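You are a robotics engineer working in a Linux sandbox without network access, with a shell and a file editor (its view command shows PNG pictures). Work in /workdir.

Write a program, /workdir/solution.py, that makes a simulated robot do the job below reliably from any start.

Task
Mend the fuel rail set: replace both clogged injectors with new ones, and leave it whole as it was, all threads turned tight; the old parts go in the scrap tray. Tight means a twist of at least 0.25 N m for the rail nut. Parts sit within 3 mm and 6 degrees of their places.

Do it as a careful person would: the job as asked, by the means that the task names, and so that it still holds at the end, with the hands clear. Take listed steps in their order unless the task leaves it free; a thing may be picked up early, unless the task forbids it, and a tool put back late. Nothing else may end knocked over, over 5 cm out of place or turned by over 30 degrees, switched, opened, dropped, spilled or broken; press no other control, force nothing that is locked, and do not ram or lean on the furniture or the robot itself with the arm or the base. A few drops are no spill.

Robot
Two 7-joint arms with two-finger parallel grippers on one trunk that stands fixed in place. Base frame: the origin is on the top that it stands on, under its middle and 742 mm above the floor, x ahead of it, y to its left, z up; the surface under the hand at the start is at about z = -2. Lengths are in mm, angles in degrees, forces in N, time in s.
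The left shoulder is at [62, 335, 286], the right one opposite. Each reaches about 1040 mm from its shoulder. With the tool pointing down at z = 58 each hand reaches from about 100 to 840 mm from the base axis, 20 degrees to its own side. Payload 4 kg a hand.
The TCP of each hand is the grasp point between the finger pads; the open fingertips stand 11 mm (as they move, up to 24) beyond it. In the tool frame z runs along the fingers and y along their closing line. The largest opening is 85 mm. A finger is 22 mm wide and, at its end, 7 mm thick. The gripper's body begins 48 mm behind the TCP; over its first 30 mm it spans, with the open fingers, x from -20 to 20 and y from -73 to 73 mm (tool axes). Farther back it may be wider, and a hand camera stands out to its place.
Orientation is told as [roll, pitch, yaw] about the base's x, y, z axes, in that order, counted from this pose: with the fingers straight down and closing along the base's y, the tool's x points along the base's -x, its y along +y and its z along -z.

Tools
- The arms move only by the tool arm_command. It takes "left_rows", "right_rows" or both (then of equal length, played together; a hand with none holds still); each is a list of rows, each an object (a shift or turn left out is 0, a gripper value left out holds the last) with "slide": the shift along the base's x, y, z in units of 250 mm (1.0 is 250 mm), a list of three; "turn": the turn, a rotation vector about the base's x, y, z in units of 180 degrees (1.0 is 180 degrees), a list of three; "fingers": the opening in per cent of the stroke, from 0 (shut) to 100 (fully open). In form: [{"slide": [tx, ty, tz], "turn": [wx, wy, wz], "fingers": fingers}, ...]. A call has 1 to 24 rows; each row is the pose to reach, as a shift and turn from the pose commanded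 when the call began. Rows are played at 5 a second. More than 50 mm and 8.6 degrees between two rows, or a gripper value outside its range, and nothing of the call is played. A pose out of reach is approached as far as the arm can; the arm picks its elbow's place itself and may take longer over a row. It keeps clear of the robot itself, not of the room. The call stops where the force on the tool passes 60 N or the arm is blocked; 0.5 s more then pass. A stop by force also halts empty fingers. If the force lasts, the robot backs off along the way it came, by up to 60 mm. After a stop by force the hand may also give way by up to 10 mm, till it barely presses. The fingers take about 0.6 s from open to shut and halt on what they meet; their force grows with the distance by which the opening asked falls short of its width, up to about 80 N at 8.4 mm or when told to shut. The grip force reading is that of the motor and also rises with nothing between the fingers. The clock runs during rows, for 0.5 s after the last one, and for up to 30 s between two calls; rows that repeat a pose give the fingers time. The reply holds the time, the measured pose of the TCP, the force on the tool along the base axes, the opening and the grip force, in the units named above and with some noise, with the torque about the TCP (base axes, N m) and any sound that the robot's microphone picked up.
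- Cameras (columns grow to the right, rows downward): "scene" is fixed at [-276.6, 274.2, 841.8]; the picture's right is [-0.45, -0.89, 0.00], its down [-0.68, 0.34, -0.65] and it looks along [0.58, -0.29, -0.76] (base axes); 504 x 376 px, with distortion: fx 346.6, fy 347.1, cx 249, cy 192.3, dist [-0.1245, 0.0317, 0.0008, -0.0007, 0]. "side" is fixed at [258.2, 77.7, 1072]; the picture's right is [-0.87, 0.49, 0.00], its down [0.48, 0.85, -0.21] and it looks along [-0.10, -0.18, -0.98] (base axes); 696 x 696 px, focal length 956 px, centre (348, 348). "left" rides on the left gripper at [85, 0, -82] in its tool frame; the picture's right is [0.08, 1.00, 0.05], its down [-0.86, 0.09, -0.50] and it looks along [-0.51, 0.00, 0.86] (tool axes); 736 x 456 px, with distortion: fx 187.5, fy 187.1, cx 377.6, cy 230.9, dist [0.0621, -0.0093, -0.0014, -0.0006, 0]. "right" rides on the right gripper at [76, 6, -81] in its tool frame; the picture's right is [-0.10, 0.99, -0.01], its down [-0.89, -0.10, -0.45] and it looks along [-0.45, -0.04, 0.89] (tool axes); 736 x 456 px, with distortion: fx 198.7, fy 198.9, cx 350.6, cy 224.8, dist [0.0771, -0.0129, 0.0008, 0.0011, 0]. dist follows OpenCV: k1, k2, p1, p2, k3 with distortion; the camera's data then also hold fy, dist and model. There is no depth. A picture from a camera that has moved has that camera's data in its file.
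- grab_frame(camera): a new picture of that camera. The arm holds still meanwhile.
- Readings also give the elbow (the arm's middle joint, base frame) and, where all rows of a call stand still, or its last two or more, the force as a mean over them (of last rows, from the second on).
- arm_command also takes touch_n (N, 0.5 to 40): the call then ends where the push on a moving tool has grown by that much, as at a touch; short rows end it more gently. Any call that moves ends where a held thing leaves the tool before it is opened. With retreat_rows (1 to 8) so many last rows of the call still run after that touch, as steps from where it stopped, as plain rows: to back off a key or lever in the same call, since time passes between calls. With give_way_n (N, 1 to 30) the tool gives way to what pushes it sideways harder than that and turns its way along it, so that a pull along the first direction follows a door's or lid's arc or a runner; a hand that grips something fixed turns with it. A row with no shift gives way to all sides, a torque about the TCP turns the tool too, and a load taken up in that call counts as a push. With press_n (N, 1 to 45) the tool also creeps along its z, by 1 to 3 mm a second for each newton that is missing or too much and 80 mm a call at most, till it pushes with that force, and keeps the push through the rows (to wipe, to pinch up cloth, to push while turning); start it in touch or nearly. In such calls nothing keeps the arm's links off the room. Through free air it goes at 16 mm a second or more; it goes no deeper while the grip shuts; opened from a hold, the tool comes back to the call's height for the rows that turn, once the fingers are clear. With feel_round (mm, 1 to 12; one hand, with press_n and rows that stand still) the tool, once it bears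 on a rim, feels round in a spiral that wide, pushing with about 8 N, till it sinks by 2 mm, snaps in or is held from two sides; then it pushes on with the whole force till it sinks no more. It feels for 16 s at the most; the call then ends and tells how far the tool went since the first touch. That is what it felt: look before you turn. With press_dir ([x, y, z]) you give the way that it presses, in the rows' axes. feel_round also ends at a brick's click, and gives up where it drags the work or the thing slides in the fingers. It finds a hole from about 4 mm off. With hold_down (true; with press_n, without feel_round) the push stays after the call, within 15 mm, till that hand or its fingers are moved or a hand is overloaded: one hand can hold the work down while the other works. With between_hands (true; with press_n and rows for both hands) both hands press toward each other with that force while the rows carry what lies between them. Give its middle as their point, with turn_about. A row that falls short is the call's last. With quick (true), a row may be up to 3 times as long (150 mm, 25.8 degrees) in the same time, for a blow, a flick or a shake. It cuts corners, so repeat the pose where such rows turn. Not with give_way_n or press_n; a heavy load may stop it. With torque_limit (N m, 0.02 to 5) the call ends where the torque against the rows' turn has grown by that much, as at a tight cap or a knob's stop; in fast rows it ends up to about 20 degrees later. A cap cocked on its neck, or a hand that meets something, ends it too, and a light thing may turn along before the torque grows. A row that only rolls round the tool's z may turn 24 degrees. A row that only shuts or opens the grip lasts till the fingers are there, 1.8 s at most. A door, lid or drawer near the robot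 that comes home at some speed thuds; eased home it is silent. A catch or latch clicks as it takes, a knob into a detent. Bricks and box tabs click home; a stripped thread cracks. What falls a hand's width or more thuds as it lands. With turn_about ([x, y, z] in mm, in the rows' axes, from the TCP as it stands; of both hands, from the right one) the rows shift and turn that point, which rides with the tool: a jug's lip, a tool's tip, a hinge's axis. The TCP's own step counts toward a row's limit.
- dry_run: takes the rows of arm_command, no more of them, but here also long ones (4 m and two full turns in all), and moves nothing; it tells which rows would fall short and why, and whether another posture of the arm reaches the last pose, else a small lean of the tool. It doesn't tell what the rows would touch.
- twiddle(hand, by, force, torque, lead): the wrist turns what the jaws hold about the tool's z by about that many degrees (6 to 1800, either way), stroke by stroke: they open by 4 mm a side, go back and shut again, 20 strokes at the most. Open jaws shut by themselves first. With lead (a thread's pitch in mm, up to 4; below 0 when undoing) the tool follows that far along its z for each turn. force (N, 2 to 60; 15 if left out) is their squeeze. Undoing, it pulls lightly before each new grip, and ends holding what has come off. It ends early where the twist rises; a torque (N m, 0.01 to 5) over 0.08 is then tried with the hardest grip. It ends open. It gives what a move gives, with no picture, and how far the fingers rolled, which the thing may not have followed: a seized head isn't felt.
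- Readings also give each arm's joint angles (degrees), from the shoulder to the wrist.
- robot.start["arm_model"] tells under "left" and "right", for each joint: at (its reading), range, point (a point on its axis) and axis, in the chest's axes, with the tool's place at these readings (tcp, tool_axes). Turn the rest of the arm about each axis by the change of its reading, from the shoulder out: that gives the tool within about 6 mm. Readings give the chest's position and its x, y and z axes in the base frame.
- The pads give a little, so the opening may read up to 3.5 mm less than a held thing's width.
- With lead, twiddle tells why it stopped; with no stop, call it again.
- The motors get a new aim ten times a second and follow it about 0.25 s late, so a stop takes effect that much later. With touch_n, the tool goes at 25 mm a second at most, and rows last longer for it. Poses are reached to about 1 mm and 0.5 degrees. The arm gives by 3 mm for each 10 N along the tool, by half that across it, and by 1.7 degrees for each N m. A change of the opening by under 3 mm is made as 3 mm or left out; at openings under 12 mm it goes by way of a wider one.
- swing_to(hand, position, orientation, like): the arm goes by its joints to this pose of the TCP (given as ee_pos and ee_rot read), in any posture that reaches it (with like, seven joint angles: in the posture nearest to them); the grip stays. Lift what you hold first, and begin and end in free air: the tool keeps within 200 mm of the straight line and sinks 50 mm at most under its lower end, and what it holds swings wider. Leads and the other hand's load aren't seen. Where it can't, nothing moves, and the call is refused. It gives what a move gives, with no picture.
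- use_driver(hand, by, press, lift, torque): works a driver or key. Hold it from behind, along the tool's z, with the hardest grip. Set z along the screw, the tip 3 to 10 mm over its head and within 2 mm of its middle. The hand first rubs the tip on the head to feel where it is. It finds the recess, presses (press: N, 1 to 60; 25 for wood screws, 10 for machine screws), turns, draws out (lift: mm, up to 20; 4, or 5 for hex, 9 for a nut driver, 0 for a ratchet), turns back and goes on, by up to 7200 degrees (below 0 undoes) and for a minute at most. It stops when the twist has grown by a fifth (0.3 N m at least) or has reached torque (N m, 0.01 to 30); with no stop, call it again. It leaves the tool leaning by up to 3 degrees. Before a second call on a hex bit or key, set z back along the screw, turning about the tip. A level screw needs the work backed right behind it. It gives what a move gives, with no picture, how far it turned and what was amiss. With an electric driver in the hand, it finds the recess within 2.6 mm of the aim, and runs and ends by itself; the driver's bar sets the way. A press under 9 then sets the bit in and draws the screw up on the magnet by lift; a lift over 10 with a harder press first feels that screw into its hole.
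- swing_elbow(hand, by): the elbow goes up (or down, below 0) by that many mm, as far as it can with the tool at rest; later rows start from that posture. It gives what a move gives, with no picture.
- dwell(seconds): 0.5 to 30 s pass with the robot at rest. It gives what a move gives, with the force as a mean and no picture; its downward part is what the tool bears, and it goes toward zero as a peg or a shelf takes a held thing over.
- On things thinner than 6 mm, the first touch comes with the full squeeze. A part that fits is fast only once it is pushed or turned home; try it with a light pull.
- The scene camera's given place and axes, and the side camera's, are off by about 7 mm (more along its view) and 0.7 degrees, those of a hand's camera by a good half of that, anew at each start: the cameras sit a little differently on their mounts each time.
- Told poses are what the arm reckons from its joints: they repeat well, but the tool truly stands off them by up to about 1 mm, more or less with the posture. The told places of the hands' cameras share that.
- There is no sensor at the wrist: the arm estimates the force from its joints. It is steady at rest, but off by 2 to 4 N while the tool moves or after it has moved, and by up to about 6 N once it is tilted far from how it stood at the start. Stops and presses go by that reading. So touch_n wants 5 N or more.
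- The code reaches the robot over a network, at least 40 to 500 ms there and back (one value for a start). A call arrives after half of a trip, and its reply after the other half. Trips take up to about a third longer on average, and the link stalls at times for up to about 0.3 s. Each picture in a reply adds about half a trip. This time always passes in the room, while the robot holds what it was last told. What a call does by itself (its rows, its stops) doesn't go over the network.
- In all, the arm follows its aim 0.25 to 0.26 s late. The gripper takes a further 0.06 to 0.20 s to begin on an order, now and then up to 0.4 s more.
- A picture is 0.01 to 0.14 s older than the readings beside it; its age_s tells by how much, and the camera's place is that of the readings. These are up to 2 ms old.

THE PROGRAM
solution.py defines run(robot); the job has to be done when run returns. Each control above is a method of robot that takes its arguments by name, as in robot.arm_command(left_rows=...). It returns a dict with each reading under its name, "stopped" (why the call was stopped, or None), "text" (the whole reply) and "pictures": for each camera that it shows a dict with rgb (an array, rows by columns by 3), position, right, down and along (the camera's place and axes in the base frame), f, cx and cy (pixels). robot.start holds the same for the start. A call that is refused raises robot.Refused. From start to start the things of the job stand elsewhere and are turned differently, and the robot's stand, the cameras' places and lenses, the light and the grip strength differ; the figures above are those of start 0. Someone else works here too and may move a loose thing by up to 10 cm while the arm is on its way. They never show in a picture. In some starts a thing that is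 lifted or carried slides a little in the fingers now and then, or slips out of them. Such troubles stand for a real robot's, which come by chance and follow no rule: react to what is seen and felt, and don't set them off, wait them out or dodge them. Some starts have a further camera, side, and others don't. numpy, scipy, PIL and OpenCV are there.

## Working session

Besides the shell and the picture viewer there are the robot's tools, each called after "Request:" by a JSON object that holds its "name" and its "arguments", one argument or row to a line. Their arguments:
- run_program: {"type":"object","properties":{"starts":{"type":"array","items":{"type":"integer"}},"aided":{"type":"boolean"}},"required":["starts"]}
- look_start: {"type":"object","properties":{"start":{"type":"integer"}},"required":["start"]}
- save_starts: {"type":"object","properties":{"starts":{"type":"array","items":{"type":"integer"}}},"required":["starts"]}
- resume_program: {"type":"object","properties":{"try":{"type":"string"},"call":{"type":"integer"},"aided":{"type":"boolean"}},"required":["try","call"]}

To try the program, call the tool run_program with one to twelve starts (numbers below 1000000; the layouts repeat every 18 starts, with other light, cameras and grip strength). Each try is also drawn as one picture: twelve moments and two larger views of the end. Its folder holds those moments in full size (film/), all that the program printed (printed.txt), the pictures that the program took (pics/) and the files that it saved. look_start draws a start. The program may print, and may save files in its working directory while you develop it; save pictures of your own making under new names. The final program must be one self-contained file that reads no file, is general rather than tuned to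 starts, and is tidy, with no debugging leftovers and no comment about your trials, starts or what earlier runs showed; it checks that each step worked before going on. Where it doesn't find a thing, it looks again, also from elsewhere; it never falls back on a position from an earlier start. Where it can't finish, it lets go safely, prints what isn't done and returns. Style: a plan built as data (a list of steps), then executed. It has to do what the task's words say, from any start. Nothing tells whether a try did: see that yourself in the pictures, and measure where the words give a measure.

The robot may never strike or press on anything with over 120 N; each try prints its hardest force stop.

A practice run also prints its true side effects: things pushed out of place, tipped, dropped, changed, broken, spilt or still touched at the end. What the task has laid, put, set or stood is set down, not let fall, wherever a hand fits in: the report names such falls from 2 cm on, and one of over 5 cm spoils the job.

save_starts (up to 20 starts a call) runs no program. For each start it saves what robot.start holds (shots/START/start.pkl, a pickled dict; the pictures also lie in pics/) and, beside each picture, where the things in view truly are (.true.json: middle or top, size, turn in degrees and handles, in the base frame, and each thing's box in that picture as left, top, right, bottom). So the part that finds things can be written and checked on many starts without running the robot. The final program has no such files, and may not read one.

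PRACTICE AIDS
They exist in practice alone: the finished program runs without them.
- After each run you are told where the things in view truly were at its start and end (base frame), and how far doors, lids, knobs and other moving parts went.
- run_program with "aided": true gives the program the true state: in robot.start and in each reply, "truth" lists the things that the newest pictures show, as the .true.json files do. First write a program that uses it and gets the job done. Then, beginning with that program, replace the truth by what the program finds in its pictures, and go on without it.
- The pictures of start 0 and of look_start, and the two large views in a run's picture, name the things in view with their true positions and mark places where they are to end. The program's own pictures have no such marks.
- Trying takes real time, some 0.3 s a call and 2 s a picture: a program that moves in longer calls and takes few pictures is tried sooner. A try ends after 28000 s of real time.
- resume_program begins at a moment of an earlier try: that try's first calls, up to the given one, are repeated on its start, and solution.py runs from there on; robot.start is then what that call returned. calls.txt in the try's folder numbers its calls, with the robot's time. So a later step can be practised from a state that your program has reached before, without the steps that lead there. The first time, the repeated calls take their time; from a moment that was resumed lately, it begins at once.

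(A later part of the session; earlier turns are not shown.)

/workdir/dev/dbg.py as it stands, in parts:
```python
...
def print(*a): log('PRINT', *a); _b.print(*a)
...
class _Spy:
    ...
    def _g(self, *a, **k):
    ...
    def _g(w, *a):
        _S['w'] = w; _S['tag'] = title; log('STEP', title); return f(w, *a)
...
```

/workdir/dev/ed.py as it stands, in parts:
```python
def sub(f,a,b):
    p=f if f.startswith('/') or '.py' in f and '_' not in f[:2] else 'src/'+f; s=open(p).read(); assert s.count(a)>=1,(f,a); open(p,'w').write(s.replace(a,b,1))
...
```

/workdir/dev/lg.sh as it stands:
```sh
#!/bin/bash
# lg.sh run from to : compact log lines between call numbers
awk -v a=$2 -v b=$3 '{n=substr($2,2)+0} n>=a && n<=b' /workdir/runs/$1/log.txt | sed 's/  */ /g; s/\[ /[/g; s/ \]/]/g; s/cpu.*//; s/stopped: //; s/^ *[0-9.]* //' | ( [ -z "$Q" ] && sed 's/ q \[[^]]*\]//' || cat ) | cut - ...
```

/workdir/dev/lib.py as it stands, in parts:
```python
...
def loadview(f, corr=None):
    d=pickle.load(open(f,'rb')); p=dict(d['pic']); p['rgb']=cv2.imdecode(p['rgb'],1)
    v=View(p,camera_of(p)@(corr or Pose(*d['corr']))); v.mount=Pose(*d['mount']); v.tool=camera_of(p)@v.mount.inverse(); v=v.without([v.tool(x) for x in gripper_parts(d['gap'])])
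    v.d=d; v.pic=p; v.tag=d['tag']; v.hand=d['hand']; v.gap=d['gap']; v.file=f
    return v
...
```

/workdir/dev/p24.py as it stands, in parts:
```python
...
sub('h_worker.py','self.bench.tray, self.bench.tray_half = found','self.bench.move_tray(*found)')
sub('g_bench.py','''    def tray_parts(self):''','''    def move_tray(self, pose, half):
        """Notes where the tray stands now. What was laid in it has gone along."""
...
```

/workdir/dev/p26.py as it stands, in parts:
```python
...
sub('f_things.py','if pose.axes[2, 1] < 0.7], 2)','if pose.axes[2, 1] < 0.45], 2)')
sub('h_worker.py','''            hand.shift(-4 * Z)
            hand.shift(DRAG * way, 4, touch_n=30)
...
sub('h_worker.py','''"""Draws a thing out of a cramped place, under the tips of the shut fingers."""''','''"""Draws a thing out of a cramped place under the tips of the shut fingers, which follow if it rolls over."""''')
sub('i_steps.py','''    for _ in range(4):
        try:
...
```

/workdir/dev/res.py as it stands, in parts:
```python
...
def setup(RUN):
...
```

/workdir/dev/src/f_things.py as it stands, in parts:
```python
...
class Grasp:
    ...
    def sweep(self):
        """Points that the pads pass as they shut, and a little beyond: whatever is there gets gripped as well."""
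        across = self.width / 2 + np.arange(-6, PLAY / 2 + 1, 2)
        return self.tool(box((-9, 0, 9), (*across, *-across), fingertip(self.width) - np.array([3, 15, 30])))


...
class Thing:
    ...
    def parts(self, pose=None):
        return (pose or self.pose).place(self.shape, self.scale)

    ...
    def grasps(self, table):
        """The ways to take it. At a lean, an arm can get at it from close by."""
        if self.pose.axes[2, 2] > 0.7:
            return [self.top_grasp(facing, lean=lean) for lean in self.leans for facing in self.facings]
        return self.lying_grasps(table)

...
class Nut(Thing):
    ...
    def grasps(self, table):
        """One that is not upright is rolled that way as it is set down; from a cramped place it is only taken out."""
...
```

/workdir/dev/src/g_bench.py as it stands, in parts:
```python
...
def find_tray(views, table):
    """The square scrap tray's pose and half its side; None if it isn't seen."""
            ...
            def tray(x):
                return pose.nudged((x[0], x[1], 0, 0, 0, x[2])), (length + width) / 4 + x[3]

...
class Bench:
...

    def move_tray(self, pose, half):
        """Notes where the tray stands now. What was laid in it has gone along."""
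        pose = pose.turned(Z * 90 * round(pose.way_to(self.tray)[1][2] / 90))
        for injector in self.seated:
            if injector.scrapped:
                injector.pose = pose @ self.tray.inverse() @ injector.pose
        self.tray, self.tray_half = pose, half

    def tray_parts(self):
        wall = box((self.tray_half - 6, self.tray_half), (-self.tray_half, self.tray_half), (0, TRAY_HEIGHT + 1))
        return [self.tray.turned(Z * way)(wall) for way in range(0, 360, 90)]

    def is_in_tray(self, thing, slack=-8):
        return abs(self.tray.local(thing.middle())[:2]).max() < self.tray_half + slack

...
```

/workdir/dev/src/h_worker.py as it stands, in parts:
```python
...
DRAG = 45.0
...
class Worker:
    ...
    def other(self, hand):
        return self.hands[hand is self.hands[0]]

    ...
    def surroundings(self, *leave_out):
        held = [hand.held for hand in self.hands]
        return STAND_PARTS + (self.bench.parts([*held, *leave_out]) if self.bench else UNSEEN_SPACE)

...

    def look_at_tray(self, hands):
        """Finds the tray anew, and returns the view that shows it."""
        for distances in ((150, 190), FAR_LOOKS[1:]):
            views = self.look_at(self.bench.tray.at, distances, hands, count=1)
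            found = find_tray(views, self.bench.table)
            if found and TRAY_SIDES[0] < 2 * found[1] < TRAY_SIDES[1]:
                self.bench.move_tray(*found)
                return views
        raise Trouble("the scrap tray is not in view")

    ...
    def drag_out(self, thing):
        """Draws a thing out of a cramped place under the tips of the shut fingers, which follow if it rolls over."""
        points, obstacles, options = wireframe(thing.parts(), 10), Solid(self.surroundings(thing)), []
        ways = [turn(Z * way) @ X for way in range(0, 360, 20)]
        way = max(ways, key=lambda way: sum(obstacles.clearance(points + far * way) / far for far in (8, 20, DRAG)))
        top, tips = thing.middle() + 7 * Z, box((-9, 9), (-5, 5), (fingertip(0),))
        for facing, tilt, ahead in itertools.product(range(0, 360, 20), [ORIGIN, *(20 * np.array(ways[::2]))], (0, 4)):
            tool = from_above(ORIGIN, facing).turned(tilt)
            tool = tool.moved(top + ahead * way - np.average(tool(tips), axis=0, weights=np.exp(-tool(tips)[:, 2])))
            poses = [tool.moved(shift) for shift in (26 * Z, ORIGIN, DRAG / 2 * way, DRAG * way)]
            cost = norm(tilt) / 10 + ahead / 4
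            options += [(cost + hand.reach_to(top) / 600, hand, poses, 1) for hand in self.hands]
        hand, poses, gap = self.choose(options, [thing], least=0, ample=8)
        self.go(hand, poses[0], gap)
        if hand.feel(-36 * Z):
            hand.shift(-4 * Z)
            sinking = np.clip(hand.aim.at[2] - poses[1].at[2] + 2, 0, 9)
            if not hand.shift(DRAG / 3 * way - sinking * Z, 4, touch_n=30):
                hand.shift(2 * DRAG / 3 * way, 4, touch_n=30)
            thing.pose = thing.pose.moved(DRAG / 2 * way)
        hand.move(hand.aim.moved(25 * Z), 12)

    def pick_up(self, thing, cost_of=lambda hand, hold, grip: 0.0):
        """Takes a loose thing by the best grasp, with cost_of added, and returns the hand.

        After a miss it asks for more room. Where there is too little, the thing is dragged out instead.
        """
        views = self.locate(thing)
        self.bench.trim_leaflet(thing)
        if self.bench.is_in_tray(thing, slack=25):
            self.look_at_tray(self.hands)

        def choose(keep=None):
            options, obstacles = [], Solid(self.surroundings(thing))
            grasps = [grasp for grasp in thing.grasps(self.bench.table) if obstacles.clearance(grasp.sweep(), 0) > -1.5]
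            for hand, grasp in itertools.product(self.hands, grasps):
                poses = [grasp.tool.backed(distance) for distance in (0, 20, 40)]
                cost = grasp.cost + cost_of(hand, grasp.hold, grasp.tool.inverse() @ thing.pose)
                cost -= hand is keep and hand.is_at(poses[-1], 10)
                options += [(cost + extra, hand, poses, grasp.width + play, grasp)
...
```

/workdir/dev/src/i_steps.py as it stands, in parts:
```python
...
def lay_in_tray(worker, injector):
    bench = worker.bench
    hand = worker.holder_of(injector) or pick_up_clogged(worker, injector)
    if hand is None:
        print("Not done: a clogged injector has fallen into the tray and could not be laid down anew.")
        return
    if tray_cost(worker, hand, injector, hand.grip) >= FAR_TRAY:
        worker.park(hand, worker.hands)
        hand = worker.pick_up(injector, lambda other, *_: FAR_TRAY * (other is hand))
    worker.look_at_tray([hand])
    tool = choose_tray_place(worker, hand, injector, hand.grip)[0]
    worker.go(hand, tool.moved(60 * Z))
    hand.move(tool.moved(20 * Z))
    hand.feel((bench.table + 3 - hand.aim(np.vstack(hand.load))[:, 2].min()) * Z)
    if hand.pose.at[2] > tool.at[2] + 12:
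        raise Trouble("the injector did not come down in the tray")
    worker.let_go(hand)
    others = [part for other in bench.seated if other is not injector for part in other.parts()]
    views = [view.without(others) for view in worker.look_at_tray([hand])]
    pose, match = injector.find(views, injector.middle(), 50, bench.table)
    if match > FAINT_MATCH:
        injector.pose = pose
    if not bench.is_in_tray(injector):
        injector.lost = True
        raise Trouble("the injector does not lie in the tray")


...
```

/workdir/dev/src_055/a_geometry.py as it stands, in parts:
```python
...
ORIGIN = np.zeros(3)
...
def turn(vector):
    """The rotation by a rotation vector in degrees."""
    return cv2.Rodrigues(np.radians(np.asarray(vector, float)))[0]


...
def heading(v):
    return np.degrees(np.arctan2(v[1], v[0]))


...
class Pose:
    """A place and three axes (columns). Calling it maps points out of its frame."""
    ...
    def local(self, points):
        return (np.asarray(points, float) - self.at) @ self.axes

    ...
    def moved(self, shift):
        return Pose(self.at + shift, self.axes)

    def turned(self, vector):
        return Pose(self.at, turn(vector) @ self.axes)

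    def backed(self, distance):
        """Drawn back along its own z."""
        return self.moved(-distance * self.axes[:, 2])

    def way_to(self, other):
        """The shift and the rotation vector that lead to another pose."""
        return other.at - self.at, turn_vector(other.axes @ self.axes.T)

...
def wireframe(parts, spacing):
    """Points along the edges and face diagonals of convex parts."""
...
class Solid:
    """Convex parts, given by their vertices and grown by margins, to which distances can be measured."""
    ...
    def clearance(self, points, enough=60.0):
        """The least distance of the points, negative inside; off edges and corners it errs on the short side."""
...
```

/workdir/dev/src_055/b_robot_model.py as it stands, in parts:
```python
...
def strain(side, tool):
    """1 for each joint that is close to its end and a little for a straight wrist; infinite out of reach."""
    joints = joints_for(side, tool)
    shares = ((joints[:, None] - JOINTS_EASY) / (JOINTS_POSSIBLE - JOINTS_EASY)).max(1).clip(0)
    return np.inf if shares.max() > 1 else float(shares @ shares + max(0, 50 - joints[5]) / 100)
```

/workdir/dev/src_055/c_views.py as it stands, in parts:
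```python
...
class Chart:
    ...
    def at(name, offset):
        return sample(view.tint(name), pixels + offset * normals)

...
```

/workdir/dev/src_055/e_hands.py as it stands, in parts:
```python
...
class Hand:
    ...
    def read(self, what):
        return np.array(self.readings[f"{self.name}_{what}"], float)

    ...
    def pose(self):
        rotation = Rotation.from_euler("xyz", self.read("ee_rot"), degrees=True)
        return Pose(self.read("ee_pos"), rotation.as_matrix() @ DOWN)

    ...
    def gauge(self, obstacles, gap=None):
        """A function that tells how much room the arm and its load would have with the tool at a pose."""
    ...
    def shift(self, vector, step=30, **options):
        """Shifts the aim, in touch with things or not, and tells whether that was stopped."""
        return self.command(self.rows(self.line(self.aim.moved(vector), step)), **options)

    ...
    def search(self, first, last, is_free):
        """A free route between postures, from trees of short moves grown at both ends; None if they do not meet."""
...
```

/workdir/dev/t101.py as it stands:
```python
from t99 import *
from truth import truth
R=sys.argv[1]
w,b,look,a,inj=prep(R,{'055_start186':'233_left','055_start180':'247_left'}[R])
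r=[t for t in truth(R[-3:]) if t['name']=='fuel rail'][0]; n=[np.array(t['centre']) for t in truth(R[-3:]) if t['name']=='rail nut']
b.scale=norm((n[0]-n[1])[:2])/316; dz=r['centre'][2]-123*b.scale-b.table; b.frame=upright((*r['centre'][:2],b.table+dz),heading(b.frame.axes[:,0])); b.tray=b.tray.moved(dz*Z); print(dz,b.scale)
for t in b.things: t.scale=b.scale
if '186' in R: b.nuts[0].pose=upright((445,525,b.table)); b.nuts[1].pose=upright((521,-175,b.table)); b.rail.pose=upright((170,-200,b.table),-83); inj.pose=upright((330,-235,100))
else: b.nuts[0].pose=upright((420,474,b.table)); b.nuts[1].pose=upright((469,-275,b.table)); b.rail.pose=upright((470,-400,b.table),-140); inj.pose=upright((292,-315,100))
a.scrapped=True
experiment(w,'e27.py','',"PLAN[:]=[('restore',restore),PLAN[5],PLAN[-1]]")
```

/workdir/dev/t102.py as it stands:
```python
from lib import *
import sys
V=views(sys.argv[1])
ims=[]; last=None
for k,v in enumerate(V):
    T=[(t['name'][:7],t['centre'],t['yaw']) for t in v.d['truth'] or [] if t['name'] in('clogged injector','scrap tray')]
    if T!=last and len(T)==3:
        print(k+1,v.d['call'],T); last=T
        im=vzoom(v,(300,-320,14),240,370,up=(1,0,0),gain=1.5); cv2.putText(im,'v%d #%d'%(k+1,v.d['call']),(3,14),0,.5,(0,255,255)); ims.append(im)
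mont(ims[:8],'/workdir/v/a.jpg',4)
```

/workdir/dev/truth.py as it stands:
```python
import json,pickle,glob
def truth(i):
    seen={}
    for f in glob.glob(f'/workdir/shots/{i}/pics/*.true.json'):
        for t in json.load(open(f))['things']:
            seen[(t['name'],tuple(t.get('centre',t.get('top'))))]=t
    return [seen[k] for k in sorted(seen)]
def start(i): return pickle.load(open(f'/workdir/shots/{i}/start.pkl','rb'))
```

```bash
cd /workdir/dev && cat > t104.py <<'E'
from t99 import *
import re,io
src=open('e27.py').read(); blob=eval(re.search(r"b64decode\((b'.*?')\)",src).group(1))
w,b,look=setup('055_start180')
w.bench,C,M=pickle.loads(zlib.decompress(base64.b64decode(blob))); b=w.bench
a,inj=[b.seated[k] for k in b.clogged_seats]
VV=[loadview(f) for f in sorted(_g.glob('/workdir/runs/059_start180/v*.pkl'))] if 0 else None
import glob
VV=[loadview(f) for f in sorted(glob.glob('/workdir/runs/059_start180/v*.pkl'))]
def state(k):
    v=VV[k-1]
    for t,(n,p) in zip(b.things,v.d['bench'][2]): t.pose=Pose(*p)
    inj.lost=False; a.scrapped=False
    b.move_tray(*find_tray([v],b.table))
    T=[t for t in v.d['truth'] if t['name']=='scrap tray'][0]
    print('view',k,'#',v.d['call'],'tray',b.tray.at,heading(b.tray.axes[:,0]),b.tray_half,'true',T['centre'],T['yaw'],T['size'])
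    print('  inj ends local',b.tray.local(inj.pose(np.array([[0,0,0],[0,0,64*inj.scale]]))))
if __name__=='__main__':
  for k in (8,16,19,22):
    state(k)
    S=Solid(w.surroundings(inj)); G=inj.grasps(b.table)
    walls=Solid(b.tray_parts())
    rows=[]
    for g in G:
        sw=S.clearance(g.sweep(),0)
        for h in w.hands:
            SS=Solid(w.surroundings(inj)+w.other(h).parts(w.other(h).rest))
            P=[g.tool.backed(d) for d in (0,20,40)]
            r=min(map(h.gauge(SS,g.width+6),P)); rw=min(map(h.gauge(walls,g.width+6),P))
            rows.append((round(r,1),round(rw,1),round(sw,1),h.name,g.hold,round(g.width,1),round(g.cost,1),round(max(strain(h.side,p) for p in P),1)))
    rows.sort(reverse=True)
    for r in [r for r in rows if r[-1]<50][:4]: print('    ',*r)
    rows.sort(key=lambda r:-r[1])
    for r in rows[:3]: print('    walls only',*r)
E
python3 t104.py
```

```text
view 8 # 31 tray [ 290.43 -316.39   -2.3 ] 112.40056537393863 67.41410490782812 true [291.0, -316.0, 16.0] -67.0 [136.0, 136.0, 36.0]
  inj ends local [[ 49.04 -12.68  13.53]
 [ 56.54  47.89  13.9 ]]
     -2.5 -2.5 0.0 left awkward 60.6 1.2 0.2
     -2.5 -2.5 -2.3 right side 17.0 3.0 0.0
     -2.5 -2.5 -2.8 right side 17.0 0.2 0.3
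     -2.5 -2.5 -2.8 left side 17.0 0.2 0.0
    walls only -26.7 -2.4 -3.0 right side 17.0 2.0 inf
    walls only -45.9 -2.4 -3.0 left side 17.0 2.0 0.0
    walls only -2.5 -2.5 0.0 right awkward 60.6 1.8 inf
view 16 # 91 tray [ 309.68 -347.39   -2.3 ] 110.30777924114014 67.4321361234616 true [310.0, -347.0, 16.0] -70.0 [136.0, 136.0, 36.0]
  inj ends local [[ 35.74 -11.67  14.14]
 [ 48.75  47.96  14.51]]
     -2.3 -2.3 0.0 right side 17.0 3.0 0.0
     -2.4 -2.4 0.0 right awkward 61.2 3.9 1.3
     -2.4 -2.4 0.0 right awkward 61.2 3.9 1.3
     -2.4 -2.4 0.0 left awkward 61.2 3.9 0.0
    walls only -2.3 -2.3 0.0 right side 17.0 3.0 inf
    walls only -2.3 -2.3 0.0 right side 17.0 3.0 0.0
    walls only -2.3 -2.3 0.0 left side 17.0 3.0 inf
view 19 # 118 tray [ 310.95 -349.06   -2.3 ] 110.32821859989764 67.36595562102318 true [311.0, -348.0, 16.0] -70.0 [136.0, 136.0, 36.0]
  inj ends local [[ 34.76 -55.01  14.49]
 [ 49.07   4.32  13.84]]
     -2.4 -2.4 0.0 left side 17.0 1.5 0.3
     -2.4 -2.4 0.0 left side 17.0 1.5 0.3
     -2.4 -2.4 -2.3 left awkward 12.2 2.0 0.1
     -2.5 -2.5 0.0 right awkward 60.6 1.8 0.2
    walls only -1.9 -1.9 0.0 right side 17.0 2.0 inf
    walls only -1.9 -1.9 0.0 right side 17.0 2.0 inf
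    walls only -2.8 -1.9 0.0 left side 17.0 2.0 0.0
view 22 # 145 tray [ 311.56 -351.27   -2.3 ] 110.39235244376195 67.39400434389813 true [311.0, -350.0, 16.0] -70.0 [136.0, 136.0, 36.0]
  inj ends local [[33.35 -9.04 14.3 ]
 [46.96 50.45 13.76]]
     -2.2 -2.2 0.0 left awkward 60.6 1.0 0.0
     -2.4 -2.4 0.0 left awkward 60.6 0.5 0.0
     -2.6 -2.5 0.0 left side 18.9 3.7 0.7
     -2.6 -2.6 -0.6 right awkward 60.6 1.8 0.9
    walls only -7.0 -0.1 0.0 right side 17.0 3.0 inf
    walls only -7.0 -0.1 0.0 right side 17.0 3.0 0.0
    walls only -7.0 -0.1 0.0 left side 17.0 3.0 inf
```

```bash
cd /workdir/dev && python3 - <<'E'
from truth import truth
import glob
for s in sorted(int(p.split('/')[-1]) for p in glob.glob('/workdir/shots/*'))[:40:3]:
    try: print(s,[(t['name'],t.get('size'),t.get('centre',t.get('top'))[2]) for t in truth(s) if 'tray' in t['name']])
    except Exception as e: print(s,e)
E
W=140 ./lg.sh 059_start180 223 256 | grep -v view
```

```text
0 [('scrap tray', [136.0, 136.0, 36.0], 16.0), ('scrap tray inside', [124.0, 124.0], 2.0)]
3 [('scrap tray', [121.0, 121.0, 38.0], 14.0), ('scrap tray inside', [110.0, 110.0], -1.0)]
6 [('scrap tray', [138.0, 138.0, 36.0], 11.0), ('scrap tray inside', [125.0, 125.0], -3.0)]
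9 [('scrap tray', [125.0, 125.0, 36.0], 11.0), ('scrap tray inside', [113.0, 113.0], -3.0)]
12 [('scrap tray', [123.0, 123.0, 36.0], 13.0), ('scrap tray inside', [112.0, 112.0], -1.0)]
15 [('scrap tray', [137.0, 137.0, 34.0], 14.0), ('scrap tray inside', [124.0, 124.0], 0.0)]
18 [('scrap tray', [136.0, 136.0, 36.0], 16.0), ('scrap tray inside', [124.0, 124.0], 2.0)]
162 [('scrap tray', [136.0, 136.0, 36.0], 16.0), ('scrap tray inside', [124.0, 124.0], 2.0)]
183 [('scrap tray', [121.0, 121.0, 38.0], 14.0), ('scrap tray inside', [110.0, 110.0], -1.0)]
1010 [('scrap tray', [137.0, 137.0, 34.0], 13.0), ('scrap tray inside', [124.0, 124.0], 0.0)]
#223 SEE injector fit match 0.74 [315.1 -313.5 11.1] yaw -81.8 tilt 89.6 | err [0.1 -0.5 0.1] yaw -84.0 tilt 90 
#223 SEE injector fit match 0.57 [315.2 -313.4 11.3] yaw -56.1 tilt 86.3 | err [0.2 -0.4 0.3] yaw -84.0 tilt 90 
#224 R follow<move<travel [317.1 -333.3 89.1] [0.2 -13.1 96.] g 72.8 F [-1 1 0] T -0.15
#226 R follow<travel<travel [369.5 -539.8 380.3] [0. 0.2 120.] g 72.8 F [-2 1 1] T -0.09
#227 L set_gap<travel<travel [370. 539.2 380.2] [-0.3 0.2 -119.7] g 72.8 F [-3 -1 2] T 0.14
#229 L follow<travel<travel [570. -90.8 353.1] [-26.4 2.5 96.6] g 72.8 F [-2 0 1] T 0.05
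#230 L follow<travel<travel [315. -315. 63.1] [-0.1 0.3 96.4] g 72.8 F [-2 -1 0] T 0.19
#231 L follow<move<settle [315.1 -314.6 42.7] [0.2 -0.3 96.4] g 72.8 F [-2 0 0] T 0.11
#232 L shift<feel<close_on [315.2 -314.6 22.5] [0.2 -0.3 96.4] g 72.8 F [-2 0 0] T 0.16
#233 L set_gap<close_on<pick_up [315.2 -314.6 22.8] [0.2 -0.3 96.4] g 60.4 F [-2 0 0] T 0.16
#234 L shift<lift<pick_up [315. -314.3 52.7] [0.2 -0.3 96.4] g 60.4 F [-1 1 0] T 0.0
#235 L follow<move<travel [314.6 -314.5 82.9] [0.2 -0.3 96.4] g 60.4 F [-2 -1 -1] T 0.05
#237 L follow<travel<travel [331.7 -282.9 133.5] [0.2 24.8 90.4] g 60.4 F [-1 0 0] T 0.15
#240 L follow<travel<travel [316.3 -352.7 85.3] [-0.2 -14.9 -130.5] g 60.4 F [-2 2 1] T 0.21
#241 L follow<travel<travel [316.4 -352.8 85.7] [-0.1 -14.9 -130.6] g 60.4 F [-2 2 1] T 0.21
#242 L follow<move<lay_in_tray [316.8 -352.2 45.8] [-0.1 -14.9 -130.5] g 60.4 F [-3 -1 0] T 0.14
#243 L shift<feel<lay_in_tray [316.4 -353.9 39.4] [0.2 -14.9 -130.5] g 60.4 F [-3 -1 2] T 0.07 stopped in row 9 (left hand): the force on th
#244 L shift<feel<lay_in_tray [317.2 -354.2 38.3] [0.2 -14.8 -130.5] g 60.4 F [-2 -1 0] T 0.06 stopped in row 7 (left hand): the force on th
#245 L shift<feel<lay_in_tray [317.8 -356. 36.1] [0.8 -15.1 -130.5] g 60.4 F [-3 1 -1] T 0.14 stopped in row 8 (left hand): the force on the
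#246 L shift<feel<lay_in_tray [318.8 -359.4 34.5] [2.1 -15.6 -130.8] g 60.4 F [-4 2 9] T 0.13
#247 L set_gap<let_go<lay_in_tray [318.8 -359.2 34.2] [2.1 -15.6 -130.8] g 72.4 F [-2 1 -1] T 0.09
#248 L follow<move<let_go [322.4 -349.3 57.7] [0.7 -15.2 -130.4] g 72.4 F [-2 0 0] T 0.06
#249 L follow<move<travel [327.8 -343. 86.9] [0.7 -15.2 -130.5] g 72.4 F [-1 0 -1] T 0.13
#250 L set_gap<travel<travel [327.9 -342.5 87.1] [0.7 -15.2 -130.4] g 85.2 F [-1 0 -1] T 0.13
#252 L follow<travel<travel [330.8 -281.9 133.1] [25.3 0.1 179.9] g 85.2 F [-2 1 -1] T 0.21
#253 SEE injector find match 0.72 [314.6 -357.7 11.1] yaw 49.8 tilt 88.8 | err [-0.4 1.3 0.1] yaw 44.0 tilt 90 
#253 STEP bring the hands clear
#255 L follow<travel<travel [534.7 332.7 367.3] [7.5 3.3 -140.4] g 85.2 F [-1 -1 2] T -0.01
#256 L follow<travel<travel [370.4 539.2 379.9] [-0.2 -0.2 -120.2] g 85.2 F [-2 -1 1] T 0.11
#256 PRINT Not done: the pads slip on a rail nut before it is surely tight.
```

```bash
cd /workdir/dev && cat > p27.py <<'E'
from ed import sub
sub('g_bench.py','''    def move_tray(self, pose, half):
        """Notes where the tray stands now. What was laid in it has gone along."""
        pose = pose.turned(Z * 90 * round(pose.way_to(self.tray)[1][2] / 90))
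        for injector in self.seated:
            if injector.scrapped:
''','''    def move_tray(self, pose, half, thing):
        """Notes where the tray stands now. What lay in it has gone along, save this thing, whose place is known."""
        pose = pose.turned(Z * 90 * round(pose.way_to(self.tray)[1][2] / 90))
        for injector in self.seated:
            if injector is not thing and self.is_in_tray(injector):
''')
sub('h_worker.py','def look_at_tray(self, hands):','def look_at_tray(self, hands, thing=None):')
sub('h_worker.py','self.bench.move_tray(*found)','self.bench.move_tray(*found, thing)')
sub('h_worker.py','''            self.look_at_tray(self.hands)
''','''            self.look_at_tray(self.hands, thing)
''')
sub('i_steps.py','''    worker.look_at_tray([hand])
''','''    worker.look_at_tray([hand], injector)
''')
sub('i_steps.py','for view in worker.look_at_tray([hand])]','for view in worker.look_at_tray([hand], injector)]')
sub('h_worker.py','''"""Draws a thing out of a cramped place under the tips of the shut fingers, which follow if it rolls over."""
        points, obstacles, options = wireframe(thing.parts(), 10), Solid(self.surroundings(thing)), []
        ways = [turn(Z * way) @ X for way in range(0, 360, 20)]
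        way = max(ways, key=lambda way: sum(obstacles.clearance(points + far * way) / far for far in (8, 20, DRAG)))
''','''"""Draws a thing out of a cramped place under the tips of the shut fingers; lightly in the tray, which slides."""
        points, obstacles, options = wireframe(thing.parts(), 10), Solid(self.surroundings(thing)), []
        ways = [turn(Z * way) @ X for way in range(0, 360, 20)]
        way = max(ways, key=lambda way: sum(obstacles.clearance(points + far * way) / far for far in (8, 20, DRAG)))
        far = max(np.linspace(15, DRAG, 7), key=lambda far: obstacles.clearance(points + far * way))
''')
sub('h_worker.py','''for shift in (26 * Z, ORIGIN, DRAG / 2 * way, DRAG * way)]''','''for shift in (26 * Z, ORIGIN, far / 2 * way, far * way)]''')
sub('h_worker.py','''            hand.shift(-4 * Z)
            sinking = np.clip(hand.aim.at[2] - poses[1].at[2] + 2, 0, 9)
            if not hand.shift(DRAG / 3 * way - sinking * Z, 4, touch_n=30):
                hand.shift(2 * DRAG / 3 * way, 4, touch_n=30)
            thing.pose = thing.pose.moved(DRAG / 2 * way)
''','''            rolling_over = np.clip(hand.aim.at[2] - poses[1].at[2] - 5, 0, 6)
            hand.shift(-(1.7 if self.bench.is_in_tray(thing) else 4) * Z)
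            hand.shift(far * way - rolling_over * Z, 4, touch_n=30)
            thing.pose = thing.pose.moved(far / 2 * way)
''')
E
python3 p27.py && python3 t101.py 055_start180 && ./mk.sh e27.py; grep -n "is_in_tray" src/*; awk 'length>120{print FILENAME": "FNR}' src/*
```

```text
055_start180 tray [ 291.6  -315.26   -1.9 ] 67.07279698757588 first [ 310.09 -325.61   12.72] 0.8 [ 0.61  0.79 -0.01]
-0.40004732896007056 0.9536296711783052
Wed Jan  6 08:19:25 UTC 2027
src/g_bench.py:223:            if injector is not thing and self.is_in_tray(injector):
src/g_bench.py:231:    def is_in_tray(self, thing, slack=-8):
src/h_worker.py:211:            hand.shift(-(1.7 if self.bench.is_in_tray(thing) else 4) * Z)
src/h_worker.py:223:        if self.bench.is_in_tray(thing, slack=25):
src/i_steps.py:169:            if injector.lost or not worker.bench.is_in_tray(injector):
src/i_steps.py:198:    if not bench.is_in_tray(injector):
src/h_worker.py: 195
```

```bash
cd /workdir/dev && python3 - <<'E'
from ed import sub
sub('h_worker.py','''"""Draws a thing out of a cramped place under the tips of the shut fingers; lightly in the tray, which slides."""''','''"""Draws a thing out of a cramped place under the shut fingertips; lightly in the tray, which may slide."""''')
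E
./mk.sh e27.py
```

```text
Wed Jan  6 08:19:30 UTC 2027
```

Request:
{"name": "resume_program", "arguments": {
  "try": "055_start180",
  "call": 235,
  "aided": true
}}

```text
start 180: the program ran to its end; ended at 774 s after 144 calls; force stops 0; side effects: inj old was dropped, not set down; clogged injector was let fall 12 cm into its place; picture: runs/060_start180/film.png
truly, at the start (base frame, mm): fuel rail middle [235.0, -24.0, 115.0], turned -80.0 degrees; port injector middle [214.0, 76.0, 72.0], turned -80.0 degrees; port injector middle [225.0, 9.0, 72.0], turned -80.0 degrees; port injector middle [276.0, 147.0, 8.0], turned 54.0 degrees; port injector middle [32.0, 200.0, 7.0], turned -103.0 degrees; rail nut middle [210.0, 124.0, 133.0], turned -71.0 degrees; rail nut middle [261.0, -173.0, 132.0], turned -149.0 degrees; clogged injector middle [236.0, -59.0, 72.0], turned -80.0 degrees; clogged injector middle [248.0, -127.0, 72.0], turned -80.0 degrees; scrap tray inside top [292.0, -315.0, 2.0], turned 113.0 degrees; leaflet middle [484.0, 116.0, 128.0], turned -84.0 degrees; scrap tray middle [292.0, -315.0, 16.0], turned -67.0 degrees
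truly, at the end (base frame, mm): fuel rail middle [470.0, -424.0, 20.0], turned -155.0 degrees; port injector middle [214.0, 76.0, 72.0], turned -80.0 degrees; port injector middle [225.0, 9.0, 72.0], turned -80.0 degrees; port injector middle [276.0, 147.0, 8.0], turned 57.0 degrees; port injector middle [32.0, 200.0, 7.0], turned -103.0 degrees; rail nut middle [397.0, 476.0, 5.0], turned 50.0 degrees; rail nut middle [520.0, -275.0, 5.0], turned 88.0 degrees; clogged injector middle [292.0, -333.0, 11.0], turned 114.0 degrees; clogged injector middle [290.0, -294.0, 11.0], turned -69.0 degrees; scrap tray inside top [291.0, -314.0, 2.0], turned 112.0 degrees; scrap tray middle [291.0, -314.0, 16.0], turned -68.0 degrees
Trouble in the scrap tray: the injector lay too cramped to be gripped.
Trouble in the scrap tray: the injector lay too cramped to be gripped.
Not done: the pads slip on a rail nut before it is surely tight.
```

```bash
cd /workdir/dev && W=140 ./lg.sh 060_start180 25 256 | grep -v "view\|send_to_rest" ; python3 t102.py 060_start180
```

```text
#25 SEE injector find match 0.68 [253.9 -273.3 16.1] yaw 105.4 tilt 89.9 | err [-0.1 0.7 0.1] yaw 105.0 tilt 90 
#27 L follow<travel<travel [553.6 256.4 387.1] [-0.1 0. -132.] g 85.2 F [-1 0 0] T 0.12
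#28 L follow<travel<travel [370.4 540.1 380.7] [-0.1 -0.2 -120.1] g 85.2 F [-3 2 2] T 0.17
#30 R follow<travel<travel [290.9 -317. 146.8] [0.1 0. 119.9] g 84.8 F [0 1 0] T -0.06
#32 R set_gap<travel<travel [291. -317. 146.8] [0.2 0. 119.9] g 0.0 F [0 2 0] T -0.06
#34 R follow<travel<travel [254.1 -282.2 70.1] [19. 6.8 101.4] g 0.0 F [0 0 0] T 0.02
#35 R shift<feel<drag_out [254.3 -283.2 54.6] [19. 6.8 101.4] g 0.0 F [0 1 2] T 0.03 stopped in row 11 (right hand): the force on the tool c
#36 R shift<feel<drag_out [254.5 -282.9 54.5] [19. 6.8 101.4] g 0.0 F [0 -1 1] T -0.07 stopped in row 3 (right hand): the force on the tool 
#37 R shift<drag_out<choose [254.3 -282.3 54.5] [19.1 6.8 101.4] g 0.0 F [0 -1 9] T -0.01
#38 R shift<drag_out<choose [274. -317.3 46.7] [19. 6.7 101.3] g 0.0 F [0 0 0] T 0.05
#39 R follow<move<drag_out [274.6 -316.8 71.6] [18.9 6.8 101.4] g 0.0 F [0 0 1] T -0.12
#39 PRINT Trouble in the scrap tray: the injector lay too cramped to be gripped.
#40 R set_gap<draw_back<pick_up_clogged [274.1 -316.9 71.9] [19. 6.8 101.4] g 6.0 F [0 0 0] T -0.1
#41 R shift<draw_back<pick_up_clogged [283.2 -311.8 100.4] [18.9 6.8 101.4] g 6.0 F [-1 2 0] T 0.09
#43 R follow<travel<travel [369.7 -539.9 379.9] [0. 0. 119.9] g 6.0 F [0 1 2] T -0.09
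#45 L follow<travel<travel [357.7 -231.7 305.8] [-0.1 0. -146.9] g 85.2 F [-1 1 1] T 0.1
#46 L follow<travel<travel [258.6 -293.3 87.1] [-0.1 0. -149.9] g 85.2 F [-2 2 1] T 0.16
#49 L follow<travel<travel [257.3 -293.9 86.2] [0. 0. 119.9] g 85.2 F [0 1 1] T -0.07
#50 SEE injector find match 0.64 [258.3 -276.2 15.9] yaw 98.9 tilt 90.1 | err [-0.7 -0.2 0.9] yaw 99.0 tilt 90 
#52 L follow<travel<travel [554. 290.8 375.2] [0.3 0.1 -163.7] g 85.2 F [-1 2 -1] T 0.15
#53 L follow<travel<travel [370.2 540.1 380.] [0. -0.1 -120.1] g 85.2 F [0 0 1] T 0.06
#54 R set_gap<travel<travel [369.6 -539.9 379.8] [0. 0. 119.9] g 84.8 F [0 0 1] T -0.08
#56 R follow<travel<travel [290.7 -316.9 148.3] [0. -0.1 90.2] g 84.8 F [0 2 0] T -0.16
#58 R set_gap<travel<travel [290.8 -316.9 148.2] [0. -0.1 90.2] g 0.0 F [0 2 0] T -0.16
#60 R follow<travel<travel [256.3 -279. 70.4] [15.8 12.9 121.4] g 0.0 F [0 1 1] T -0.04
#61 R shift<feel<drag_out [257.4 -279.3 54.8] [15.8 12.9 121.5] g 0.0 F [0 1 3] T 0.03 stopped in row 12 (right hand): the force on the tool
#62 R shift<feel<drag_out [257.1 -280. 55.1] [15.7 12.9 121.4] g 0.0 F [1 0 3] T -0.03 stopped in row 3 (right hand): the force on the tool 
#63 R shift<drag_out<choose [257.1 -279.4 54.9] [15.8 13. 121.5] g 0.0 F [0 0 7] T 0.01
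#64 R shift<drag_out<choose [272.4 -305.6 48.2] [15.7 12.9 121.4] g 0.0 F [0 1 2] T -0.05
#65 R follow<move<drag_out [271.7 -305. 73.1] [15.7 12.9 121.4] g 0.0 F [0 1 0] T -0.23
#65 PRINT Trouble in the scrap tray: the injector lay too cramped to be gripped.
#66 R set_gap<draw_back<pick_up_clogged [271.7 -304.9 73.] [15.7 12.9 121.4] g 6.0 F [0 1 0] T -0.24
#67 R shift<draw_back<pick_up_clogged [275.9 -295.5 100.9] [15.6 12.9 121.4] g 6.0 F [0 1 1] T -0.19
#69 R follow<travel<travel [369.8 -539.7 380.8] [-0.2 0. 120.4] g 6.0 F [0 0 1] T -0.17
#71 L follow<travel<travel [359.2 -226.4 324.8] [-0.2 0. 158.8] g 85.2 F [-3 1 0] T 0.08
#72 L follow<travel<travel [259. -287.8 87.3] [-0.1 -0.1 150.] g 85.2 F [-2 0 0] T 0.14
#75 L follow<travel<travel [258.4 -287.2 86.3] [0. 0.1 60.] g 85.2 F [0 0 1] T 0.1
#76 SEE injector find match 0.76 [261.8 -292.8 11.2] yaw -80.6 tilt 89.7 | err [-0.2 0.2 0.2] yaw -82.0 tilt 90 
#78 L follow<travel<travel [556.5 277.5 381.1] [0.3 -0.3 172.3] g 85.2 F [-1 0 0] T 0.12
#79 L follow<travel<travel [370.4 539.2 379.5] [0.2 -0.2 -120.] g 85.2 F [-2 0 2] T 0.01
#80 R set_gap<travel<travel [369.9 -539.6 380.5] [-0.1 0. 120.4] g 85.2 F [0 0 0] T -0.15
#82 R follow<travel<travel [290.5 -315. 147.7] [0.2 -0.1 149.7] g 85.2 F [-1 1 2] T -0.12
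#84 R set_gap<travel<travel [290.5 -315. 147.6] [0.2 -0.1 149.7] g 29.6 F [-1 1 2] T -0.13
#86 R follow<travel<travel [290.9 -283.7 67.] [-0.3 -13.3 -171.7] g 29.2 F [-1 1 1] T 0.06
#87 SEE injector fit match 0.74 [262. -293. 11.5] yaw -79.7 tilt 89.6 | err [-0. -0. 0.5] yaw -82.0 tilt 90 
#87 SEE injector fit match 0.75 [266.1 -293. 14.7] yaw -90.8 tilt 91.8 | err [4.1 0. 3.7] yaw -82.0 tilt 90 
#88 R follow<move<settle [287.6 -284.4 49.] [0.2 -13.5 -171.3] g 29.6 F [-1 1 1] T -0.01
#89 R follow<move<settle [287.6 -284.6 47.9] [-0.3 -13.3 -171.7] g 29.6 F [1 1 2] T -0.01
#90 R shift<feel<close_on [282.3 -285.1 28.6] [-0.3 -13.3 -171.7] g 29.2 F [-1 0 0] T -0.1
#91 R set_gap<close_on<pick_up [282.5 -285.1 28.8] [-0.3 -13.3 -171.7] g 18.8 F [-1 0 1] T -0.1
#92 R shift<lift<pick_up [282.7 -285.3 58.2] [-0.3 -13.3 -171.8] g 18.8 F [0 1 1] T -0.09
#93 R follow<move<travel [289.3 -284.6 87.7] [-0.3 -13.3 -171.7] g 18.8 F [0 1 1] T -0.12
#95 R follow<travel<travel [290.9 -314.2 148.2] [0.3 0. 180.] g 18.8 F [-1 0 0] T -0.05
#98 R follow<travel<travel [308.1 -281.7 87.7] [0.1 -14.8 -158.7] g 18.8 F [0 0 1] T 0.07
#99 R follow<move<lay_in_tray [307.7 -281.3 47.8] [0.1 -14.8 -158.7] g 18.8 F [0 1 0] T 0.02
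#100 R shift<feel<lay_in_tray [308.7 -281.7 28.5] [0.3 -14.8 -158.7] g 18.8 F [1 -1 6] T -0.02
#101 R set_gap<let_go<lay_in_tray [308.7 -281.6 28.6] [0.2 -14.9 -158.7] g 30.4 F [-1 -1 0] T -0.02
#102 R follow<move<let_go [316.4 -277.9 59.8] [-0.1 -15.1 -158.7] g 30.4 F [0 -1 2] T -0.14
#103 R follow<move<travel [323.7 -275.3 88.3] [-0.1 -15.1 -158.6] g 30.4 F [0 1 0] T -0.12
#104 R set_gap<travel<travel [323.8 -275.3 88.4] [-0.1 -15.1 -158.6] g 85.2 F [0 1 0] T -0.12
#106 R follow<travel<travel [290.2 -314.5 147.9] [-0.1 0.1 -149.8] g 85.2 F [0 1 0] T -0.15
#107 SEE injector find match 0.84 [290.4 -294.6 12.4] yaw -69.8 tilt 90.0 | err [0.4 -0.6 1.4] yaw -69.0 tilt 90 
#109 R follow<travel<travel [314.9 -342.3 132.3] [-0.1 0.1 -149.8] g 85.2 F [-1 1 1] T -0.12
#112 R follow<travel<travel [315.3 -343.4 131.9] [0.2 0. 119.6] g 85.2 F [0 0 1] T -0.15
#113 SEE injector find match 0.77 [309.1 -339.1 15.] yaw -92.3 tilt 89.2 | err [0.1 -1.1 4.] yaw 89.0 tilt 90 
#115 R follow<travel<travel [290.5 -313.3 188.4] [-0.1 -0.1 120.2] g 85.2 F [-1 0 0] T -0.13
#117 R set_gap<travel<travel [290.4 -313.3 188.3] [-0.1 -0.1 120.2] g 28.8 F [-1 0 0] T -0.13
#119 R follow<travel<travel [300. -342.9 67.4] [0.1 -12.2 178.9] g 28.8 F [-1 1 2] T 0.01
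#120 SEE injector fit match 0.75 [309.2 -339. 15.1] yaw -91.6 tilt 89.6 | err [0.2 -1. 4.1] yaw 89.0 tilt 90 
#120 SEE injector fit match 0.74 [311.1 -338.9 17.7] yaw -94.1 tilt 88.1 | err [2.1 -0.9 6.7] yaw 89.0 tilt 90 
#121 R follow<move<settle [297.3 -343.1 48.6] [0. -12.7 178.9] g 28.8 F [0 0 1] T 0.0
#122 R shift<feel<close_on [293. -343.3 29.] [0. -12.6 178.9] g 28.8 F [0 0 1] T -0.03
#123 R set_gap<close_on<pick_up [293. -343.5 28.9] [0. -12.6 178.9] g 18.4 F [0 0 1] T -0.04
#124 R shift<lift<pick_up [293.4 -344. 58.9] [0. -12.6 178.9] g 18.4 F [0 1 1] T -0.16
#125 R follow<move<travel [299.5 -343.2 89.] [0. -12.6 178.9] g 18.4 F [-1 1 -1] T -0.07
#127 R follow<travel<travel [290.7 -314.8 147.6] [0. 0.1 -119.6] g 18.4 F [0 1 0] T -0.1
#130 R follow<travel<travel [278.6 -343.8 89.] [0.1 -15.1 -158.6] g 18.4 F [0 0 0] T -0.03
#131 R follow<move<lay_in_tray [278.5 -343.3 48.3] [0.1 -15.1 -158.5] g 18.4 F [1 -1 0] T -0.06
#132 R shift<feel<lay_in_tray [278.7 -343.8 29.7] [0.2 -14.6 -158.5] g 18.4 F [-2 0 10] T 0.12
#133 R set_gap<let_go<lay_in_tray [278.8 -343.7 29.7] [0.1 -14.6 -158.5] g 30.8 F [0 -1 1] T 0.07
#134 R follow<move<let_go [287. -340.1 60.9] [0.2 -15.3 -158.5] g 30.8 F [-1 1 0] T 0.04
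#135 R follow<move<travel [294.3 -337.2 90.1] [0.2 -15.3 -158.5] g 30.8 F [0 0 0] T -0.05
#136 R set_gap<travel<travel [294.3 -337.2 89.9] [0.2 -15.4 -158.5] g 85.2 F [0 0 0] T -0.04
#138 R follow<travel<travel [290.6 -313.9 187.7] [0.1 0.4 -150.] g 85.2 F [-1 0 1] T -0.05
#139 SEE injector find match 0.79 [292.6 -333.2 18.1] yaw -69.5 tilt 87.6 | err [0.6 -0.2 7.1] yaw 114.0 tilt 90 
#139 STEP bring the hands clear
#141 R follow<travel<travel [370.6 -540. 380.] [0. -0.3 120.] g 85.2 F [0 1 1] T -0.13
#142 PRINT Not done: the pads slip on a rail nut before it is surely tight.
1 3 [('clogged', [310.0, -340.0, 11.0], 90.0), ('clogged', [254.0, -274.0, 16.0], 105.0), ('scrap t', [291.0, -316.0, 16.0], -67.0)]
9 47 [('clogged', [309.0, -338.0, 11.0], 89.0), ('clogged', [259.0, -276.0, 15.0], 99.0), ('scrap t', [290.0, -314.0, 16.0], -68.0)]
12 73 [('clogged', [309.0, -338.0, 11.0], 89.0), ('clogged', [262.0, -293.0, 11.0], -82.0), ('scrap t', [291.0, -314.0, 16.0], -68.0)]
16 96 [('clogged', [309.0, -338.0, 11.0], 89.0), ('clogged', [274.0, -319.0, 126.0], -148.0), ('scrap t', [291.0, -314.0, 16.0], -68.0)]
17 107 [('clogged', [309.0, -338.0, 11.0], 89.0), ('clogged', [290.0, -294.0, 11.0], -69.0), ('scrap t', [290.0, -314.0, 16.0], -68.0)]
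22 128 [('clogged', [296.0, -295.0, 133.0], -154.0), ('clogged', [290.0, -294.0, 11.0], -69.0), ('scrap t', [290.0, -314.0, 16.0], -68.0)]
23 139 [('clogged', [292.0, -333.0, 11.0], 114.0), ('clogged', [290.0, -294.0, 11.0], -69.0), ('scrap t', [291.0, -314.0, 16.0], -68.0)]
```

```bash
cd /workdir/dev && W=140 ./lg.sh 057_start186 0 256 | grep  "SEE\|drag_out\|lift\|let_go\|lay_in\|set_gap<close" | cut -c1-130 | head -40
```

```text
#11 SEE injector find match 0.80 [338.2 -169.6 6.1] yaw -123.9 tilt 89.1 | err [-0.8 -0.6 0.1] yaw -120.0 tilt 90 
#18 SEE injector find match 0.71 [367. -246.1 7.9] yaw -6.9 tilt 89.8 | err [-1. -0.1 1.9] yaw 176.0 tilt 90 
#26 SEE injector find match 0.69 [367.2 -246. 6.7] yaw 177.3 tilt 89.7 | err [-0.8 0. 0.7] yaw 176.0 tilt 90 
#33 R shift<feel<drag_out [366.1 -232.5 41.8] [18.9 -7. 178.8] g 0.0 F [0 -2 -1] T 0.03 stopped in row 17 (right hand): the force 
#34 R shift<feel<drag_out [366.1 -232.7 41.8] [19. -7. 178.8] g 0.0 F [1 -1 -2] T -0.04 stopped in row 4 (right hand): the force o
#35 R shift<drag_out<choose [366. -232.6 41.6] [19.1 -6.8 178.7] g 0.0 F [1 -3 7] T -0.02
#36 R shift<drag_out<choose [332.6 -204.3 41.3] [19.1 -6.6 178.7] g 0.0 F [3 -5 8] T -0.04
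#37 R follow<move<drag_out [330.9 -203.8 62.2] [18.9 -7. 178.8] g 0.0 F [1 -3 -2] T -0.17
#46 SEE injector find match 0.84 [331.8 -217.2 6.6] yaw 175.5 tilt 90.1 | err [-0.2 -0.2 0.6] yaw 176.0 tilt 90 
#54 SEE injector fit match 0.81 [332. -217.1 6.8] yaw 175.5 tilt 90.1 | err [-0. -0.1 0.8] yaw 176.0 tilt 90 
#54 SEE injector fit match 0.78 [332.2 -216.3 7.7] yaw -179.5 tilt 89.3 | err [0.2 0.7 1.7] yaw 176.0 tilt 90 
#57 R set_gap<close_on<pick_up [335.5 -235.5 24.3] [-0.1 -13. -94.1] g 18.8 F [1 -2 -1] T 0.11
#58 R shift<lift<pick_up [336.2 -235.8 53.9] [-0.1 -13. -94.1] g 18.8 F [0 -3 -4] T -0.21
#65 R follow<move<lay_in_tray [304.6 -245.3 42.8] [-10.8 -10.6 -74.7] g 18.8 F [1 -3 -2] T -0.04
#66 R shift<feel<lay_in_tray [304.7 -245. 24.5] [-10.9 -10.6 -74.7] g 18.8 F [3 -2 0] T -0.02 stopped in row 12 (right hand): the 
#67 R set_gap<let_go<lay_in_tray [304.9 -244.8 25.] [-10.8 -10.5 -74.7] g 31.2 F [1 -2 0] T -0.05
#68 R follow<move<let_go [309.5 -237.3 58.7] [-10.8 -10.5 -74.7] g 31.2 F [2 -5 -1] T -0.4
#73 SEE injector find match 0.81 [295.4 -227. 8.4] yaw -155.2 tilt 87.8 | err [0.4 1. 2.4] yaw -169.0 tilt 90 
```

```bash
cd /workdir/runs && cat 055_start180/printed.txt; echo ---; cat 055_start186/printed.txt | head; echo ---; sed -n 175,240p 055_start180/calls.txt | cut -c1-210
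```

```text
Trouble in the step 'scrap the second clogged injector': the injector slipped out of the right hand.
A rail nut has taken a twist of 0.47 N m.
Trouble in the step 'screw the second rail nut on tight': the nut slipped out of the right hand.
A rail nut has taken a twist of 0.40 N m.
The fuel rail set is mended.
---
Trouble in the step 'scrap the second clogged injector': the injector slipped out of the left hand.
Trouble in the step 'scrap the second clogged injector': the scrap tray is not in view.
Trouble in the step 'scrap the second clogged injector': the scrap tray is not in view.
Trouble in the step 'scrap the second clogged injector': the scrap tray is not in view.
Trouble in the step 'scrap the second clogged injector': the scrap tray is not in view.
Trouble in the step 'scrap the second clogged injector': the scrap tray is not in view.
Trouble in the step 'scrap the second clogged injector': the scrap tray is not in view.
Trouble in the step 'scrap the second clogged injector': the scrap tray is not in view.
Not done: scrap the second clogged injector; fit the first new injector; fit the second new injector; put the rail back; screw the first rail nut on tight; screw the second rail nut on tight.
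---
175 405.7 s arm_command
176 405.9 s grab_frame
177 409.8 s arm_command
178 411.4 s arm_command
179 412.5 s arm_command
180 414.1 s arm_command
181 416.8 s arm_command
182 417.1 s dry_run
183 421.2 s arm_command
184 422.3 s arm_command
185 422.6 s dry_run
186 428.1 s arm_command
187 428.9 s arm_command
188 429.2 s grab_frame
189 430.4 s arm_command
190 431.4 s arm_command
191 432.5 s arm_command
192 435.2 s arm_command
193 436.5 s arm_command
194 436.7 s grab_frame
195 440.6 s arm_command
196 442.5 s arm_command
197 442.9 s dry_run
198 446.2 s arm_command
199 446.4 s grab_frame
200 447.7 s dry_run
201 451.0 s arm_command
202 454.2 s swing_elbow
203 455.5 s arm_command
204 458.4 s arm_command
205 459.5 s arm_command
206 461.0 s arm_command
207 462.2 s arm_command
208 463.5 s arm_command
209 463.8 s dry_run
210 466.6 s arm_command
211 466.8 s grab_frame
212 469.5 s dry_run
213 475.2 s arm_command
214 478.1 s arm_command
215 482.2 s swing_to
216 483.3 s arm_command
217 483.6 s dry_run
218 489.1 s arm_command
219 490.0 s arm_command
220 490.2 s grab_frame
221 491.4 s arm_command
222 492.5 s arm_command
223 495.2 s arm_command
224 496.5 s arm_command
225 496.9 s grab_frame
226 500.8 s arm_command
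227 503.0 s arm_command
228 503.4 s dry_run
229 505.7 s arm_command
230 507.5 s arm_command
231 509.3 s arm_command
232 510.9 s arm_command
233 511.2 s dry_run
234 512.9 s arm_command
235 513.1 s grab_frame
236 513.7 s dry_run
237 519.2 s arm_command
238 520.3 s arm_command
239 520.5 s grab_frame
240 522.1 s dry_run
```

```bash
cd /workdir && cat > solution.py <<'E'
def run(robot):
    print(robot.start['text'][:900])
    r = robot.dwell(seconds=1)
    for c in ('right', 'left', 'scene'):
        r = robot.grab_frame(camera=c)
        print(c, [(t['name'], t['centre'], t['tilt']) for t in r.get('truth', []) if 'clogged' in t['name']])
E
```

```text
(no output)
```

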